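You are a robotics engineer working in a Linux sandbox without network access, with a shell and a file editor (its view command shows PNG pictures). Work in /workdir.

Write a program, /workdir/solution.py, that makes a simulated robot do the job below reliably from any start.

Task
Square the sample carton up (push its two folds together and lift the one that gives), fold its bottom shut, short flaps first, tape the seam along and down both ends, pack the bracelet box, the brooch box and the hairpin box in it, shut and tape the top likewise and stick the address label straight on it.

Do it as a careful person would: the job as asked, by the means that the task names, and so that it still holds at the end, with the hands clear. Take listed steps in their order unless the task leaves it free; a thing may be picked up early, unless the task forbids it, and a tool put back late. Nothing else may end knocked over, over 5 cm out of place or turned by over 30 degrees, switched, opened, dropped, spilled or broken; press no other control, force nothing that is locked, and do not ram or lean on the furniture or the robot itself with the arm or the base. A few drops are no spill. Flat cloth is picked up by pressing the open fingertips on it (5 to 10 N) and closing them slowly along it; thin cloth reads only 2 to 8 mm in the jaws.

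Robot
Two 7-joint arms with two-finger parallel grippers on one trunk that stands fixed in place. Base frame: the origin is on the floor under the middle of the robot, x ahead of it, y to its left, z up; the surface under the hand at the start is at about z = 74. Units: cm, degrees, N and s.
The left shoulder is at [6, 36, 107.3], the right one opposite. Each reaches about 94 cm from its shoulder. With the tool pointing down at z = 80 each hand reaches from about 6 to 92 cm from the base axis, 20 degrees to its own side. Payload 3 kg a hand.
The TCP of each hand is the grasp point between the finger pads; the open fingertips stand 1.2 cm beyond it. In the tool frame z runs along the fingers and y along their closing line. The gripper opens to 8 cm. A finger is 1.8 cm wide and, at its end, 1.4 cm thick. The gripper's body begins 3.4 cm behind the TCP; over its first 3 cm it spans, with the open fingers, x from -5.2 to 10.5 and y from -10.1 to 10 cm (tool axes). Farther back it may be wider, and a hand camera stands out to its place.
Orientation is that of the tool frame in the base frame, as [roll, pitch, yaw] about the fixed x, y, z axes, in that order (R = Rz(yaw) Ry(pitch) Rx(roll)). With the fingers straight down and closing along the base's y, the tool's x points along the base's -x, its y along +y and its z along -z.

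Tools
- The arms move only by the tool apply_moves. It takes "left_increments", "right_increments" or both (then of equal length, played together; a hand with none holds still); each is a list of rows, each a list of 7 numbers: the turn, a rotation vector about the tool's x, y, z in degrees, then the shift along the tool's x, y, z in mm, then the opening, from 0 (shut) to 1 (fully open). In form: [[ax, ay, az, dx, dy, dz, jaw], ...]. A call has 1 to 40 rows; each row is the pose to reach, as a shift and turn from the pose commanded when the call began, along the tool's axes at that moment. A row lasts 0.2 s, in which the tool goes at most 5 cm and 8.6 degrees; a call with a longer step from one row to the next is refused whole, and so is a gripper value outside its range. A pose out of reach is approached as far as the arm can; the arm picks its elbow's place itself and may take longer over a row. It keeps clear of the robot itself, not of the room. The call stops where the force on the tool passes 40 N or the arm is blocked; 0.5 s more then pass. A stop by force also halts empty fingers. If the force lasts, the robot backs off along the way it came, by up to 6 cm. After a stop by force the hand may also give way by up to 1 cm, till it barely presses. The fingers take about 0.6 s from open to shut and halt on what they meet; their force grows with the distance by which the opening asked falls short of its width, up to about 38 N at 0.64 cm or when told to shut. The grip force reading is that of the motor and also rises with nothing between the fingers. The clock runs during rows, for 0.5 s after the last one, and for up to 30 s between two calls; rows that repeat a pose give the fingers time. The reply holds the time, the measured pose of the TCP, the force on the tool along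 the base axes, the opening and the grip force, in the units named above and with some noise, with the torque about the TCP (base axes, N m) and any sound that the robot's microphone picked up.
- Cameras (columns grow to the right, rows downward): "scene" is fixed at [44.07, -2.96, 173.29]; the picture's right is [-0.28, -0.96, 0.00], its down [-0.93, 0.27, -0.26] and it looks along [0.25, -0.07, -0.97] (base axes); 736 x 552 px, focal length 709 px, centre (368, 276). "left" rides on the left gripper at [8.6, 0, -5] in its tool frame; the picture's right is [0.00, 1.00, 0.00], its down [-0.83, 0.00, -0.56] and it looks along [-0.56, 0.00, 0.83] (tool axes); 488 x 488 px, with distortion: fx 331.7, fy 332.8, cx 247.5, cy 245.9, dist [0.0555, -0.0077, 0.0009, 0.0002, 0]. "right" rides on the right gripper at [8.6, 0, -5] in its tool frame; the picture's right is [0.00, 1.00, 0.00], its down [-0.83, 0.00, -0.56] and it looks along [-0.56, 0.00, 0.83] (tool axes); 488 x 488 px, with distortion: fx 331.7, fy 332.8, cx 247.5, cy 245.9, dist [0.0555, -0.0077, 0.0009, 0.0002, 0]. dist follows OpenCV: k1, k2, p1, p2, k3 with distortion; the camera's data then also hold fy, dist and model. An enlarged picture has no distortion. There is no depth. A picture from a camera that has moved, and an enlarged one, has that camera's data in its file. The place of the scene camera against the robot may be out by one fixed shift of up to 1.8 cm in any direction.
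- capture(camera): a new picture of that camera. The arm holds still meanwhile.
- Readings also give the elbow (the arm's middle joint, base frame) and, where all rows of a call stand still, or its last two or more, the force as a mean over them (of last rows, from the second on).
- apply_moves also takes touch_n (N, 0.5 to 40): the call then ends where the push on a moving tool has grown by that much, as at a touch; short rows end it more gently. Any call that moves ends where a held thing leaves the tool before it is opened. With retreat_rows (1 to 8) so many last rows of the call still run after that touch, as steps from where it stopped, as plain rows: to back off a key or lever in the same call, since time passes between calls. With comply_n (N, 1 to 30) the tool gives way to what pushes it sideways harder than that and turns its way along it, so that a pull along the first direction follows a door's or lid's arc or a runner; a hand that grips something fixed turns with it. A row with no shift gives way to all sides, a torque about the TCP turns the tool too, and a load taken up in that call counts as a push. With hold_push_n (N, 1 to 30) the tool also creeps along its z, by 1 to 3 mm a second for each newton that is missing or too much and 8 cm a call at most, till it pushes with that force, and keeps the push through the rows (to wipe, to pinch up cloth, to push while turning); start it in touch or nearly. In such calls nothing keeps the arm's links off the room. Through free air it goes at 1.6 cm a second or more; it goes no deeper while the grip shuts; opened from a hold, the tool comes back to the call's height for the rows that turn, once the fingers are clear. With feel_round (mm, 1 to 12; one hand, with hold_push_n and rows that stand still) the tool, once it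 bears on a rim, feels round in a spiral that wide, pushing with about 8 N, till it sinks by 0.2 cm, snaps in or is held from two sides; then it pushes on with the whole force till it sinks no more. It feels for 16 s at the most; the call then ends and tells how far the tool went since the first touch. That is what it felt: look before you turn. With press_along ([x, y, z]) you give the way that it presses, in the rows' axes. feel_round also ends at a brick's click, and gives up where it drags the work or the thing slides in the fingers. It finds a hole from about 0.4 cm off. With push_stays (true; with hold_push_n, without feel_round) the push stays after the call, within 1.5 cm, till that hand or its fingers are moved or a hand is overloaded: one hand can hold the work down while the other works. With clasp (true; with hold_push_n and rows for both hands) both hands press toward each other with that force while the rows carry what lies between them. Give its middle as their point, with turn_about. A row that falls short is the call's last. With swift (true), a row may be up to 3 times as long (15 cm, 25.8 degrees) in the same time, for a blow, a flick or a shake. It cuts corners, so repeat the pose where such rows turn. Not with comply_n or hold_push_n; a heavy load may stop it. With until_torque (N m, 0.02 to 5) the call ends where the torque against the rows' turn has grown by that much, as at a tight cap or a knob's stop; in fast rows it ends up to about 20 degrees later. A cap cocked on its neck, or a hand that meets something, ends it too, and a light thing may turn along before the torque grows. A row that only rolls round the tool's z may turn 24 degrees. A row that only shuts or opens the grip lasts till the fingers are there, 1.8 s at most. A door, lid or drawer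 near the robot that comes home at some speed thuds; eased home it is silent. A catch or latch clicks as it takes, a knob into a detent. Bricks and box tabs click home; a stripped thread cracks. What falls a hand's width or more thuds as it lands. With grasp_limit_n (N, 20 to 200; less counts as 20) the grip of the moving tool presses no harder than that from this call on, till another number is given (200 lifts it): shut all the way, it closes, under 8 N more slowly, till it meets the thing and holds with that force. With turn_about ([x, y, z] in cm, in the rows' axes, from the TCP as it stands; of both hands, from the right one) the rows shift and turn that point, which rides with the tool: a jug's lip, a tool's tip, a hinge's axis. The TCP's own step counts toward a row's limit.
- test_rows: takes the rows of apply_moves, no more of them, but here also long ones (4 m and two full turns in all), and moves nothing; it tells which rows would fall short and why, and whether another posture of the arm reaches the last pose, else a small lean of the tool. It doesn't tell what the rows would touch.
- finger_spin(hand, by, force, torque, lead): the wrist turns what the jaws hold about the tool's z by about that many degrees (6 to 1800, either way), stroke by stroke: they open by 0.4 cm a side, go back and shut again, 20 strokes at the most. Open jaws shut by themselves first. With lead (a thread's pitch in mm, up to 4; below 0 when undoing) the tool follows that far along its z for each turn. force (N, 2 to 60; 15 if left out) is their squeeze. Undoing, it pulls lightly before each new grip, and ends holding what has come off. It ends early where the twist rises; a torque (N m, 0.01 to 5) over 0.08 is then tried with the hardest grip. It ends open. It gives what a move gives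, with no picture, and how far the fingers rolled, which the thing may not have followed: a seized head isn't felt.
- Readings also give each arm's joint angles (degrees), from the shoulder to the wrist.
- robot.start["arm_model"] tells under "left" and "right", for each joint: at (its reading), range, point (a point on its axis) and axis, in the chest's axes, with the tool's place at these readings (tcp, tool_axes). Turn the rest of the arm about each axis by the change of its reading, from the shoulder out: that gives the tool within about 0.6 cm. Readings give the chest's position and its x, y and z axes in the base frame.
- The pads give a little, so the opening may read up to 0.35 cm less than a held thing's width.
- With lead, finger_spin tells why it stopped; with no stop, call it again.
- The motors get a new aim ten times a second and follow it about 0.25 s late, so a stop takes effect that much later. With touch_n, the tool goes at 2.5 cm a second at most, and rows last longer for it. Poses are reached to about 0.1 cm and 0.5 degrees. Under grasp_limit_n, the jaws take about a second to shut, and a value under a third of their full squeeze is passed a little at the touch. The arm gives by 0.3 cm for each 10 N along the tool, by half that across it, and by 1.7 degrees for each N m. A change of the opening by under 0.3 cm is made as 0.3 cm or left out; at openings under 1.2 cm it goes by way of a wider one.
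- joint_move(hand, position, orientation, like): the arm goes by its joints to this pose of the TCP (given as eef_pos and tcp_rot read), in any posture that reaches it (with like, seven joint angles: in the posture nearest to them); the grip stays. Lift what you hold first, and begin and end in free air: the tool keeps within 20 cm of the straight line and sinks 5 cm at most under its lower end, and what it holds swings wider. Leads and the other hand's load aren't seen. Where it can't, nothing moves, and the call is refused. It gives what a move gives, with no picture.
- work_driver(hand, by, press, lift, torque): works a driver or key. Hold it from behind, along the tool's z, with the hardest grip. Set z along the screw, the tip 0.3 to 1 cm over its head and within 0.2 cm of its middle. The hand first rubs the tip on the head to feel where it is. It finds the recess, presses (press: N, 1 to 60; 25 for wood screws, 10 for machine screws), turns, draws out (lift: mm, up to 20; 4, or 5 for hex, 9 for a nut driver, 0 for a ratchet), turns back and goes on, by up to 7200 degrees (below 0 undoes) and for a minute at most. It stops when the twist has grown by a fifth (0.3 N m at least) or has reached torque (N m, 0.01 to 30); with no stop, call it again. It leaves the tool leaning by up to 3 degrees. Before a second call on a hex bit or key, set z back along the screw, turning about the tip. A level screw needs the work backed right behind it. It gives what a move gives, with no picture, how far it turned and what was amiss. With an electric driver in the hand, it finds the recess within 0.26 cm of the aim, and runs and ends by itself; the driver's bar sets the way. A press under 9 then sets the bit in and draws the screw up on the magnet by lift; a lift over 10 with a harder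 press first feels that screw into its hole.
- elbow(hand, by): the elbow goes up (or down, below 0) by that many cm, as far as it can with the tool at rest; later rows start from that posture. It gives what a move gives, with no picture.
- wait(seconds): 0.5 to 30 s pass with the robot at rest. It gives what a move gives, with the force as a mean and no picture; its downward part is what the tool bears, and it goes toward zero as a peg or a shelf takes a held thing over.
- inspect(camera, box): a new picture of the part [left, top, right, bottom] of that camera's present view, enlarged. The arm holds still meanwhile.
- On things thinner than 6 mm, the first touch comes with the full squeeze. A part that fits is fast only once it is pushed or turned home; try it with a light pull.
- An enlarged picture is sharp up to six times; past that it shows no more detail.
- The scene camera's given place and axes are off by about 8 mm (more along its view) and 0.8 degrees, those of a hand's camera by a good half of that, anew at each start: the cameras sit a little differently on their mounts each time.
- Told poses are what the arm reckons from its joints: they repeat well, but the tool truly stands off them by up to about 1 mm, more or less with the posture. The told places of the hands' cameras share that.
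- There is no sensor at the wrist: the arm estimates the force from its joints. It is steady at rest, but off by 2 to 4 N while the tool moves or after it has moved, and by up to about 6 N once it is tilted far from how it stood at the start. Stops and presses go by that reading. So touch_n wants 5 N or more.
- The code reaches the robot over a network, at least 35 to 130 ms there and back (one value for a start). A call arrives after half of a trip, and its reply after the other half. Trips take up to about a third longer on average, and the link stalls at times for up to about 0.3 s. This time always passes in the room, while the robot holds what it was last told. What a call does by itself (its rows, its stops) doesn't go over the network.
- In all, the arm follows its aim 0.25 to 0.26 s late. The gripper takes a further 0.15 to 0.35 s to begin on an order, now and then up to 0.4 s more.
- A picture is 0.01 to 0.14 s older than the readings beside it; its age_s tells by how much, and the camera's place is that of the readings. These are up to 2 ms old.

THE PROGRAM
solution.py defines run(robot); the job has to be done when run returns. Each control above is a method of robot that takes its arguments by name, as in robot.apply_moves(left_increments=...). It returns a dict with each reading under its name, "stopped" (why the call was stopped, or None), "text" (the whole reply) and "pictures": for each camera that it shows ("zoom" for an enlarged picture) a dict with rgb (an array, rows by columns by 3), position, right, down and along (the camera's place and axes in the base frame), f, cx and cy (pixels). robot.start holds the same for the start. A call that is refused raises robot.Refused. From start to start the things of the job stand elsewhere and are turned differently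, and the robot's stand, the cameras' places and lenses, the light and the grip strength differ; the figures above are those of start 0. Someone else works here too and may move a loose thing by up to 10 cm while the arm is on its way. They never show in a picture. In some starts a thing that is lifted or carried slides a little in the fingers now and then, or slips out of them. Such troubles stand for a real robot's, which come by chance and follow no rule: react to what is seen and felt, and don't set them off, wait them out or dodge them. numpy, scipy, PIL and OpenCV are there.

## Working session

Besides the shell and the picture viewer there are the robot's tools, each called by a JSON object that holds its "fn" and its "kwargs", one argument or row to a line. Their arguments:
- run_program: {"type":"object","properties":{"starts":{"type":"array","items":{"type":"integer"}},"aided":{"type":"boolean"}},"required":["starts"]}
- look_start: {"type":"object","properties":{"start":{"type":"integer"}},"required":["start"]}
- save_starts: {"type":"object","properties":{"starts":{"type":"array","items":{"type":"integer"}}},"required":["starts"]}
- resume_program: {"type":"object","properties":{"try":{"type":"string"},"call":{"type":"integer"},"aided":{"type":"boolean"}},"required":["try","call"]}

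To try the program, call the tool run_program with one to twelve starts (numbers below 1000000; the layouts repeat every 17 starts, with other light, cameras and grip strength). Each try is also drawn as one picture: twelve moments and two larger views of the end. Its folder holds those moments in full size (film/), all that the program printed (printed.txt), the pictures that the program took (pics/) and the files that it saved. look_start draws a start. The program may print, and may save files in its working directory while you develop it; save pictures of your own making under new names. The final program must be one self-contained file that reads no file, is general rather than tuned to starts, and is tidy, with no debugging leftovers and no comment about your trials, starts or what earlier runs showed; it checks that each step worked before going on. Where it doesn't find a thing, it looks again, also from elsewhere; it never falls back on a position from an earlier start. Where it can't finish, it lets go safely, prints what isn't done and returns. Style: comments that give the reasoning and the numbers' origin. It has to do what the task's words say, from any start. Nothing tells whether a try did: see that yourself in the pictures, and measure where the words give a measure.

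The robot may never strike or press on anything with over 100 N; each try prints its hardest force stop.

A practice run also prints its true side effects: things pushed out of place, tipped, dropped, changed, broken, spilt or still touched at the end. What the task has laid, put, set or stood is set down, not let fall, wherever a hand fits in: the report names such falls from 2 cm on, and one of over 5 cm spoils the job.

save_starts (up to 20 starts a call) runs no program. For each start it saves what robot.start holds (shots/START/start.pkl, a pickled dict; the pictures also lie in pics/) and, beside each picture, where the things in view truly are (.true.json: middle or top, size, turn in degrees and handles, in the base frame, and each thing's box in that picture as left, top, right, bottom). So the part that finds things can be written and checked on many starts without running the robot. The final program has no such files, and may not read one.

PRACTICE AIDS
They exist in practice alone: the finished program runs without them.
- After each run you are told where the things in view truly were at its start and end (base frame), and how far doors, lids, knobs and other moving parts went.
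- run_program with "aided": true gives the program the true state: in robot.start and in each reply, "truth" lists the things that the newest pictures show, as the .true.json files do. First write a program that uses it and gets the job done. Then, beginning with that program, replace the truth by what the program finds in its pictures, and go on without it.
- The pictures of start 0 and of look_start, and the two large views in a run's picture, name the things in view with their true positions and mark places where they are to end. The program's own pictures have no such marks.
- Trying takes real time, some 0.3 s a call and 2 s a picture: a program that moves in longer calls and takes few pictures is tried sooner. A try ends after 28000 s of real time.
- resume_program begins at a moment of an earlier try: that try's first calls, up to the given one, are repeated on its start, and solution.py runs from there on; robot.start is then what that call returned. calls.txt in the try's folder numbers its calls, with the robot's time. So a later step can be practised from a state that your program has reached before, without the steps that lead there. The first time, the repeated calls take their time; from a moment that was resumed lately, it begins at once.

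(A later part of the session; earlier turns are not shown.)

```bash
cd /workdir; wc -l src/*.py
```

```text
   365 src/a_base.py
   204 src/b_things.py
   472 src/c_eyes.py
   998 src/d_job.py
  2039 total
```

```bash
cd /workdir; cat src/a_base.py src/b_things.py
```

```text
"""Set up a folding carton, pack three gift boxes in it, tape it shut and label it.

Lengths are in cm, angles in degrees, forces in N, all in the robot's base frame.
Everything is found with the two hand cameras, which are first calibrated on the table.
"""
import collections
import contextlib
import copy
import functools
import itertools
import math
from dataclasses import dataclass, field, replace

import cv2
import numpy as np
from scipy import ndimage
from scipy.optimize import least_squares
from scipy.spatial import ConvexHull
from scipy.spatial.transform import Rotation

X, Y, Z = np.eye(3)
HANDS = ('left', 'right')
OTHER = {'left': 'right', 'right': 'left'}
TABLE = 74.0
SHOULDER = {'left': np.array([6.0, 36.0, 107.3]), 'right': np.array([6.0, -36.0, 107.3])}
OPEN = 8.0      # the jaws' full opening
TIP = 1.2       # the fingertips stand this far beyond the TCP


class Snag(Exception):
    """A step did not go as planned."""


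class Slip(Snag):
    """A held thing has left the fingers."""


# ---------------------------------------------------------------- geometry

def vec(*values):
    return np.array(values, float)


def first(items):
    return items[0]


def unit(v):
    return np.asarray(v, float) / np.linalg.norm(v)


def level(v):
    return vec(v[0], v[1], 0)


def sind(angle):
    return math.sin(math.radians(angle))


def cosd(angle):
    return math.cos(math.radians(angle))


def wrap(angle, period=360):
    return (angle + period / 2) % period - period / 2


def direction(heading):
    return vec(cosd(heading), sind(heading), 0)


def heading_of(v):
    return math.degrees(math.atan2(v[1], v[0]))


def turned(axis, angle):
    return cv2.Rodrigues(unit(axis) * math.radians(angle))[0]


def rotvec(R):
    return Rotation.from_matrix(R).as_rotvec(degrees=True)


def angle_between(Ra, Rb):
    return float(np.linalg.norm(rotvec(Ra.T @ Rb)))


def tool(toward, lean, camera):
    """Tool axes: fingers leaning from straight down toward a level direction, camera (tool x) on a given side."""
    z = toward * sind(lean) - Z * cosd(lean)
    x = unit(camera - z * (camera @ z))
    return np.column_stack([x, np.cross(z, x), z])


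def upright(camera):
    """Tool axes with the fingers straight down."""
    return tool(X, 0, camera)


@dataclass
class Pose:
    """A place and axes; for a hand also the opening of its jaws (None leaves it as it is)."""
    p: np.ndarray
    R: np.ndarray
    gap: float = None

    def __add__(self, shift):
        return Pose(self.p + shift, self.R, self.gap)

    def __matmul__(self, other):
        return Pose(self.p + self.R @ other.p, self.R @ other.R, other.gap)

    def inverse(self):
        return Pose(-self.R.T @ self.p, self.R.T)

    def place(self, points):
        return np.asarray(points, float) @ self.R.T + self.p

    def at_height(self, z):
        return Pose(vec(self.p[0], self.p[1], z), self.R, self.gap)

    def opened(self, gap):
        return Pose(self.p, self.R, gap)

    @property
    def heading(self):
        return heading_of(self.R[:, 0])

    @property
    def angles(self):
        return Rotation.from_matrix(self.R).as_euler('xyz', degrees=True)


def lying_at(p, heading):
    return Pose(np.asarray(p, float), turned(Z, heading))


def posed(p, angles):
    """The pose with this roll, pitch and yaw."""
    return Pose(np.asarray(p, float), Rotation.from_euler('xyz', angles, degrees=True).as_matrix())


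def tip_at(point, R, edge, gap):
    """The pose that puts the fingertips' end, `edge` along tool x from their middle, on a point."""
    return Pose(point - R @ vec(edge, 0, TIP), R, gap)


def patch(middle, heading, length, width):
    """A block over a rectangle of the table."""
    return lying_at(level(middle) + TABLE * Z, heading), vec(length, width, 20)


def clearance(points, blocks):
    """Least distance from points to blocks (pose of the middle, size); below 0 inside one."""
    least = math.inf
    for pose, size in blocks:
        q = np.abs((points - pose.p) @ pose.R) - np.asarray(size) / 2
        least = min(least, (np.linalg.norm(np.maximum(q, 0), axis=1) + np.minimum(q.max(axis=1), 0)).min())
    return least


# ---------------------------------------------------------------- arms

class Arms:
    """Moves in the base frame, on top of the robot's tool-frame rows."""

    PARK = {'left': Pose(vec(45, 42, 108), upright(-X)), 'right': Pose(vec(45, -45, 108), upright(-X))}

    def __init__(self, robot):
        self.robot = robot
        self.readings = robot.start
        self.aim = {hand: self.pose(hand) for hand in HANDS}

    def call(self, control, **arguments):
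        reply = getattr(self.robot, control)(**arguments)
        if 'left_eef_pos' in reply:
            self.readings = reply
        return reply

    @staticmethod
    def snag(stopped):
        return (Slip if 'left the tool' in stopped else Snag)(stopped)

    def pose(self, hand):
        return posed(self.readings[hand + '_eef_pos'], self.readings[hand + '_tcp_rot']).opened(self.width(hand))

    def width(self, hand):
        return self.readings[hand + '_gripper_width']

    def force(self, hand):
        return vec(*self.readings[hand + '_ft_force'])

    def wait(self, seconds):
        self.call('wait', seconds=seconds)

    def rows(self, ways, step, turn):
        """Cut the hands' ways into equally many poses, each within step and turn of the last."""
        rows = {hand: [self.aim[hand]] for hand in ways}
        for goals in zip(*ways.values()):
            legs = {hand: (rows[hand][-1], goal) for hand, goal in zip(ways, goals)}
            count = max(1, *(math.ceil(max(np.linalg.norm(b.p - a.p) / step, angle_between(a.R, b.R) / turn) - 1e-6)
                             for a, b in legs.values()))
            for hand, (a, b) in legs.items():
                swing, gap = rotvec(a.R.T @ b.R), a.gap if b.gap is None else b.gap
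                for t in np.arange(1, count + 1) / count:
                    R = a.R @ Rotation.from_rotvec(swing * t, degrees=True).as_matrix()
                    rows[hand].append(Pose(a.p + t * (b.p - a.p), R, a.gap + t * (gap - a.gap)))
        return {hand: poses[1:] for hand, poses in rows.items()}

    def move(self, ways, step=3.0, turn=7.0, settle=0, **options):
        """Go through poses ({hand: pose or list}) in straight lines; True if a touch that was asked for came."""
        rows = self.rows({hand: way if isinstance(way, list) else [way] for hand, way in ways.items()}, step, turn)
        rows = {hand: poses + poses[-1:] * settle for hand, poses in rows.items()}
        for row in range(0, len(next(iter(rows.values()))), 40):
            increments = {}
            for hand, poses in rows.items():
                back = self.aim[hand].inverse()
                increments[hand + '_increments'] = [
                    [*map(float, rotvec(q.R)), *map(float, 10 * q.p), float(np.clip(q.gap / OPEN, 0, 1))]
                    for q in (back @ pose for pose in poses[row:row + 40])]
            stopped = self.call('apply_moves', **increments, **options)['stopped']
            for hand, poses in rows.items():
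                self.aim[hand] = poses[row:row + 40][-1]
            short = [hand for hand in rows if np.linalg.norm(self.pose(hand).p - self.aim[hand].p) > 1.6
                     or angle_between(self.pose(hand).R, self.aim[hand].R) > 6]
            if stopped or short:
                for hand in rows:
                    self.aim[hand] = self.pose(hand).opened(self.aim[hand].gap)
                if stopped and 'touch_n' in options and 'as was asked' in stopped:
                    return True
                raise self.snag(stopped or f'the {short[0]} hand fell short of its pose')
        return False

    def go(self, hand, way, **options):
        return self.move({hand: way}, **options)

    def shift(self, hand, by, **options):
        return self.go(hand, self.aim[hand] + by, **options)

    def grip(self, hand, gap, **options):
        self.aim[hand] = self.aim[hand].opened(gap)
        self.go(hand, self.aim[hand], settle=5, **options)

    def within_reach(self, hand, pose):
        """The pose, drawn toward the shoulder where the reach ends."""
        while self.spare_reach(hand, pose) < -0.5:
            pose += unit(level(SHOULDER[hand] - pose.p)) / 2
        return pose

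    def column(self, hand, pose, z):
        """The way up from a pose to height z."""
        return [self.within_reach(hand, pose.at_height(height))
                for height in np.linspace(pose.p[2], z, math.ceil((z - pose.p[2]) / 4) + 1)[1:]]

    def follow(self, ways, **options):
        """Move along ways of unequal length; a hand that is through waits at its end."""
        ways = {hand: way for hand, way in ways.items() if way}
        if ways:
            count = max(map(len, ways.values()))
            self.move({hand: way + way[-1:] * (count - len(way)) for hand, way in ways.items()}, **options)

    def rise(self, z, *hands):
        self.follow({hand: self.column(hand, self.aim[hand], z) for hand in hands if self.aim[hand].p[2] < z - 1}, step=4.5)

    def unwind(self, hand, z):
        """Raise the whole arm about its shoulder. That works even where the wrist's joints are at their limits."""
        shoulder = lying_at(SHOULDER[hand], 0)
        way = [self.aim[hand]]
        axis = np.cross(way[0].p - shoulder.p, Z)
        while way[-1].p[2] < z:
            way.append(shoulder @ Pose(0 * X, turned(axis, 3)) @ shoulder.inverse() @ way[-1])
        self.go(hand, way)

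    @staticmethod
    def posture(hand, pose):
        """Joint angles near the usual elbow-up posture for a pose."""
        side = 1 if hand == 'left' else -1
        bearing = heading_of(pose.p - SHOULDER[hand])
        tilt = Rotation.align_vectors([-Z], [pose.R[:, 2]])[0]
        # Joint 7 runs from -209 to 119 and follows the tool's yaw against the arm's bearing.
        roll = wrap(side * (heading_of(-tilt.apply(pose.R[:, 0])) - bearing) + 45) - 45
        return [-side * bearing, 15, 0, 120, 0, 50, roll]

    def swing(self, hand, pose, like=None):
        """Go by the joints, which also sets the arm's posture."""
        reply = self.call('joint_move', hand=hand, position=[float(x) for x in pose.p],
                          orientation=[float(x) for x in pose.angles],
                          like=[float(x) for x in like or self.posture(hand, pose)])
        self.aim[hand] = (self.pose(hand) if reply['stopped'] else pose).opened(self.aim[hand].gap)
        if reply['stopped']:
            raise self.snag(reply['stopped'])

    def lower_elbow(self, hand, z):
        """In straight moves the elbow creeps upward, which takes the wrist through its singular posture."""
        by = z - self.readings[hand + '_elbow'][2]
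        if by < -2:
            self.call('elbow', hand=hand, by=float(by))

    def hop(self, goals, high, like=None):
        """Up, across by the joints and straight down to the goals."""
        self.rise(high, *goals)
        ways = {hand: self.column(hand, goal, max(high, goal.p[2]))[::-1] + [goal] for hand, goal in goals.items()}
        # The hand whose goal lies clearer of the other hand goes first.
        order = sorted(goals, key=lambda hand: -np.linalg.norm(ways[hand][0].p - self.aim[OTHER[hand]].p))
        for hand in order:
            try:
                self.swing(hand, ways[hand][0], like and like.get(hand))
            except self.robot.Refused:
                # No direct way: a hand that is still to move steps aside, and this one starts afresh.
                for other in order[order.index(hand):][::-1]:
                    self.swing(other, self.PARK[other].at_height(high))
                self.swing(hand, ways[hand][0], like and like.get(hand))
        self.follow({hand: way for hand, way in ways.items()
                     if len(way) > 1 or way[0].gap not in (None, self.aim[hand].gap)}, step=4.5)

    def crossing(self, hand, goal):
        """A straight way to the goal on which the hand spins in the sense that its last joint has room for."""
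        start, side = self.aim[hand], 1 if hand == 'left' else -1
        spin = (side * (self.posture(hand, goal)[6] - self.posture(hand, start)[6])
                + heading_of(goal.p - SHOULDER[hand]) - heading_of(start.p - SHOULDER[hand]))
        lean = Rotation.from_matrix((turned(Z, spin) @ start.R).T @ goal.R).as_rotvec()
        return [Pose(start.p + t * (goal.p - start.p), turned(Z, t * spin) @ start.R @ cv2.Rodrigues(t * lean)[0], start.gap)
                for t in np.linspace(0, 1, 17)]

    def carry(self, hand, goal, load, blocks):
        """Take a load (points in the tool's axes) to over the goal, no higher than it must go: it might slip."""
        way = self.crossing(hand, goal)
        points = np.vstack([part - pose.p[2] * Z for pose in way for part in (pose.place(load), self.outline(hand, pose))])
        z = max(way[0].p[2], goal.p[2])
        while clearance(points + z * Z, blocks) < 1.5 and z < 125:
            z += 1
        self.go(hand, [self.within_reach(hand, pose.at_height(z)) for pose in way], step=2.5, settle=1)

    def park(self, *hands, high=108):
        self.hop({hand: self.PARK[hand].at_height(high) for hand in hands
                  if np.linalg.norm(self.aim[hand].p - self.PARK[hand].at_height(high).p) > 1}, high)

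    def give_way(self, hand, point):
        """Park a hand, and farther out if the other one is to work at a point on its side."""
        if abs(point[1] - self.PARK[hand].p[1]) > 32:
            self.park(hand)
        else:
            self.hop({hand: self.PARK[hand] + vec(-10, math.copysign(23, self.PARK[hand].p[1]), 4)}, 108)

    def outline(self, hand, pose):
        """Points on the outside of a hand and its wrist, for judging room."""
        half = pose.gap / 2
        points = [(x, y, z) for x in (-2, 2) for y in np.linspace(-10.1, 10.1, 9) for z in (-3.4, -10)]
        points += [(x, y, z) for x, z in ((-5.2, -4.2), (6.7, -3.2), (10.5, -3.2)) for y in (-1.7, 0, 1.7)]
        points += [(x, s * (half + y), z) for x in (-0.9, 0.9) for s in (-1, 1) for y, z in ((1.4, TIP), (2.6, -3.4))]
        # The wrist's housing begins 11 cm behind the TCP, on the side of the shoulder; the forearm bulges toward the other arm.
        aside = unit(np.cross(pose.R[:, 2], SHOULDER[hand] - pose.p))
        inward, inner = np.cross(aside, pose.R[:, 2]), aside if hand == 'right' else -aside
        housing = [pose.p - back * pose.R[:, 2] + d * inward + s * inner
                   for d in (4, 8, 12, 17) for s, back in ((-5, 11), (0, 11), (5, 11), (9, 14), (13.5, 14))]
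        return np.vstack([pose.place(points), housing])

    def spare_roll(self, hand, pose):
        """How much farther the last joint could turn in the usual posture."""
        return 164 - abs(self.posture(hand, pose)[6] + 45)

    @staticmethod
    def spare_reach(hand, pose):
        """How much farther the wrist, 21 cm behind the TCP, could go from the shoulder."""
        return 78.5 - np.linalg.norm(pose.p - 21 * pose.R[:, 2] - SHOULDER[hand])


# ---------------------------------------------------------------- the things' shapes

@dataclass
class Shape:
    """What a camera sees of a thing: solid blocks (pose of the middle, size), further lines, spots of one colour.

    covers are blocks that only hide what lies behind them.
    """
    blocks: list
    lines: list = ()
    colour: str = 'wood'
    spots: np.ndarray = field(default_factory=lambda: np.zeros((0, 3)))
    covers: list = ()

    def at(self, pose):
        return Shape([(pose @ block, size) for block, size in self.blocks], [pose.place(line) for line in self.lines],
                     self.colour, pose.place(self.spots), [(pose @ block, size) for block, size in self.covers])

    def strokes(self):
        """The two ends of every short piece of the edges."""
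        lines = [pose.place(line) for pose, size in self.blocks for line in block_edges(*size)] + list(self.lines)
        return np.vstack([line[:-1] for line in lines]), np.vstack([line[1:] for line in lines])

    def hides(self, points, eye):
        """Whether a block lies between each point and the eye."""
        hidden = np.zeros(len(points), bool)
        for pose, size in (*self.blocks, *self.covers):
            start, ray, half = (points - pose.p) @ pose.R, (eye - points) @ pose.R + 1e-9, np.asarray(size) / 2 - 0.02
            crossings = np.sort([(-half - start) / ray, (half - start) / ray], axis=0)
            hidden |= np.maximum(crossings[0].max(axis=1), 0) < np.minimum(crossings[1].min(axis=1), 1)
        return hidden


@functools.cache
def block_edges(*size):
    return [np.linspace(corner, corner + size[axis] * np.eye(3)[axis], round(size[axis]) + 1)
            for corner in np.array(list(itertools.product((-0.5, 0.5), repeat=3))) * size
            for axis in range(3) if corner[axis] < 0 and size[axis] > 1]


def block(middle, size):
    return lying_at(middle, 0), size


def ring(middle, radius, start=0, end=360):
    angles = np.linspace(start, end, round(radius * (end - start) / 45) + 5)
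    return np.array([middle + radius * direction(angle) for angle in angles])


def polygon(corners):
    return np.vstack([np.linspace(a, b, round(np.linalg.norm(b - a)) + 1) for a, b in zip(corners, corners[1:] + corners[:1])])


def spots(middle, length, width, count=6):
    steps = np.linspace(-0.5, 0.5, count)
    return np.array([middle + vec(length * x, width * y, 0) for x in steps for y in steps])


# Colours, as the logarithms of red over green and of blue over green, less those of the table's wood.
PALETTE = {'wood': (0, 0), 'card': (0.11, -0.17), 'print': (0.32, -0.23), 'tape': (0.24, -0.68), 'red': (1.0, 0),
           'white': (-0.13, 0.26), 'blue': (-0.48, 0.62), 'bracelet': (0.3, 1.1), 'brooch': (-0.21, 0.03),
           'hairpin': (-0.09, -0.19)}

# The carton, measured between the middles of its card: hinge to hinge, wall height, flap length, thickness.
LONG, WIDE, WALL, FLAP, CARD = 22.36, 15.36, 9.6, 7.5, 0.36
SHORT_FLAPS, LONG_FLAPS = ('left', 'right'), ('near', 'far')

# Gift boxes: length, width, height. A box's axes run along these three from its middle.
BOXES = {'bracelet': vec(10.5, 5.0, 3.2), 'brooch': vec(7.5, 5.2, 3.6), 'hairpin': vec(9.5, 4.4, 3.0)}

# The tape gun's axes: from the handle's middle toward the nose, to the roll's side, and away from the steel plate.
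ROLL, ROLLER = vec(13.0, 2.65, 0), vec(23.2, -3.2, 0)       # their middles; the radii are 5.35 and 1.2
NOSE_TIP = vec(24.4, 0, -2.9)       # how far the nose and the plate stand out
TAIL = vec(-3.4, 0, 0)
HANDLE = block((0.7, 0, 0), (12.85, 2.0, 2.45))
PLATE = polygon([vec(u, v, -2.9) for u, v in ((5.3, 4), (16, 4), (24.2, -3.2), (23.5, -4.2), (19, -3.1), (5.3, -1.55))])
GUN_BODY = block((14.85, 1.8, -0.25), (19.1, 12.4, 5.3))
GUN_OUTLINE = np.vstack([ring(ROLL, 5.35), PLATE, np.linspace(-5.7 * X, 5 * X, 6)])
GUN_LEVEL = TABLE + 2.9     # the handle's height when it lies on its plate

# Its blue parts are the handle and the roll's hub. Three crossed blocks stand for the round roll.
GUN = Shape([HANDLE], [ring(ROLL + w * Z, radius) for w in (2.4, -2.4) for radius in (5.35, 3.64)]
            + [ring(ROLLER + (0.3, 0.1, 2.4), 1.2), PLATE], 'blue',
            np.vstack([spots(ROLL + 2.4 * Z, 4.4, 4.4, 4)] + [spots(out * Z, 10, 1, 4) @ turned(X, angle) for angle, out in (
                (0, 1.25), (90, 1.02), (180, 1.25), (270, 1.02))]),
            [(lying_at(ROLL, angle), (7.5, 7.5, 4.8)) for angle in (0, 30, 60)] + [block((11, 1.2, -2.7), (11.4, 5.5, 0.4))])
# Seen from ahead, the tape's two edges on their way to the roller.
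GUN_NOSE = Shape([], [np.linspace((19, -4.2, w), (23.2, -4.4, w), 9) for w in (-2.4, 2.4)], 'tape',
                 spots(0 * X, 2.5, 4, 4) @ turned(X, 90) + (21.8, -4.4, 0))


def on_its_plate(gun):
    return gun.R[2, 2] > cosd(5) and gun.p[2] < GUN_LEVEL + 1


def gun_grip(slide=0.0, turn=0.0):
    """The hand's pose in the gun's axes. It leans so that the handle's tail bears on it: the gun is nose-heavy.

    The jaws leave the gun free to slide along itself and to turn about that tail.
    """
    tail = vec(-3.2, 0, 1.2)
    return Pose(tail + slide * X, turned(Y, turn)) @ Pose(vec(5.27, 0, 0.08) - tail, tool(X, 27, X))


# The label lies on its feeder and overhangs it. Its axes: from its middle away from the overhang, to the left, up.
LABEL, FEEDER = vec(11.4, 7.6), vec(11.8, 12.0, 7.5)
BARE_LABEL = Shape([block((0, 0, 0), (11.6, 7.7, 0.06))], (), 'white', spots(0.05 * Z, 10.4, 6.6))
FED_LABEL = replace(BARE_LABEL, blocks=BARE_LABEL.blocks + [block((3.05, 0, -3.87), (10.75, 11.8, 7.25))])

# The leaflet is a tent of card. Its axes: from the middle of its front edge to the back, to the left, up.
PANEL = Pose(vec(4.82, 0, 13.25), turned(Y, -70))
LEAFLET = Shape([(PANEL, (28.2, 42, 0.1))], (), 'white', PANEL.place(spots(0.1 * Z, 26, 40, 12)))

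# The open fingers' sharp edges, in the tool's axes: the tip, both sides of the light back, and the dark pad's foot.
FINGERS = Shape([], [np.linspace(*np.multiply(ends, (1, side, 1)), 12) for side in (-1, 1) for ends in (
    ((0.9, 4.2, 1), (0.9, 5.3, 1)), ((0.9, 4.9, 0.9), (0.9, 4.9, -0.5)), ((0.9, 5.4, 0.9), (0.9, 5.4, -0.5)),
    ((0.9, 4.9, -0.5), (-0.9, 4.9, -0.5)))])


def box_shape(name, on_side=False):
    """A box shows its lid, which ends half a centimetre over the table. It has its colour all round."""
    length, width, height = BOXES[name]
    top = spots(width / 2 * Z, length - 1, height - 1) @ turned(X, 90) if on_side else spots(height / 2 * Z, length - 1, width - 1)
    return Shape([block((0, 0, 0.2), (length, width, height - 0.6))], (), name, top)


@dataclass
class Carton:
    """Where the carton is and how it is folded.

    It lies (on a long wall), stands bottom up (on its open top flaps) or stands upright (on its shut bottom).
    a runs along the seam from the left end to the right one, n across it to the far side.
    skew is the angle from a to the end walls. flaps are the upper four: 0 stands open, 90 is shut.
    """
    c: np.ndarray
    heading: float
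    stage: str = 'lying'
    skew: float = 2.0
    flaps: dict = field(default_factory=lambda: dict.fromkeys(SHORT_FLAPS + LONG_FLAPS, 0.0))

    @property
    def a(self):
        return direction(self.heading)

    @property
    def n(self):
        return direction(self.heading + 90)

    @property
    def rim(self):
        """Height of the long flaps' hinges; the short flaps hinge one thickness lower."""
        return TABLE + WALL + (FLAP + 0.1 if self.stage == 'bottom up' else CARD / 2)

    @property
    def height(self):
        if self.stage == 'lying':
            return TABLE + CARD + WIDE * sind(self.skew)
        return self.rim + FLAP * max(0, *(cosd(angle) for angle in self.flaps.values()))

    @property
    def loose(self):
        """The angles that may have changed and that can be seen."""
        if self.skew < 80:
            return ('skew',)
        return LONG_FLAPS if self.flaps['near'] > 20 else ('skew',) + SHORT_FLAPS + LONG_FLAPS

    def inward(self, side):
        return {'left': self.a, 'right': -self.a, 'near': self.n, 'far': -self.n}[side]

    def folded(self, **flaps):
        return replace(self, flaps={**self.flaps, **flaps})

    def shape(self):
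        """Four walls with a flap at either end; the hinges between the walls lie on their inner faces."""
        lower = 90 if self.stage == 'upright' else 0
        across, blocks = direction(self.skew), []
        for side, along, middle, length in (('near', X, -7.5 * across, 22), ('far', -X, 7.5 * across, 22),
                                            ('left', -across, -11 * X, 15), ('right', across, 11 * X, 15)):
            inward = np.cross(Z, along)
            wall = Pose(middle - CARD / 2 * inward, np.column_stack([along, inward, Z]))
            height = WALL - 2 * CARD * (side in SHORT_FLAPS)
            blocks.append((wall, (length - 0.2, CARD, height)))
            for up, angle in ((1, self.flaps[side]), (-1, lower)):
                hinge = Pose(up * height / 2 * Z, turned(X, -up * angle))
                blocks.append((wall @ hinge @ lying_at(up * FLAP / 2 * Z, 0), (length - 2 * CARD, CARD, FLAP)))
        if self.stage == 'lying':
            # The far wall is on top and shows its print.
            return Shape(blocks, (), 'print', spots(0 * X, 9, 4) @ turned(X, 90) + 7.5 * across + CARD * Y).at(
                Pose(self.c + (TABLE + CARD + 7.5 * sind(self.skew)) * Z, np.column_stack([self.a, Z, -self.n])))
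        return Shape(blocks).at(lying_at(self.c + (self.rim - WALL / 2) * Z, self.heading))

    def solids(self):
        """Blocks that a hand has to keep clear of."""
        size = vec(LONG + CARD, WIDE + CARD, self.rim - TABLE)
        body = [(lying_at(self.c + (TABLE + size[2] / 2) * Z, self.heading), size)] if self.skew > 80 else []
        return self.shape().blocks + body

    def on_flap(self, side, angle, out, face):
        """A point on a long flap at this angle, `out` from its hinge, on its inner (1) or outer (-1) face."""
        m = self.inward(side)
        along, normal = m * sind(angle) + Z * cosd(angle), m * cosd(angle) - Z * sind(angle)
        return self.c - WIDE / 2 * m + self.rim * Z + out * along + face * CARD / 2 * normal
```

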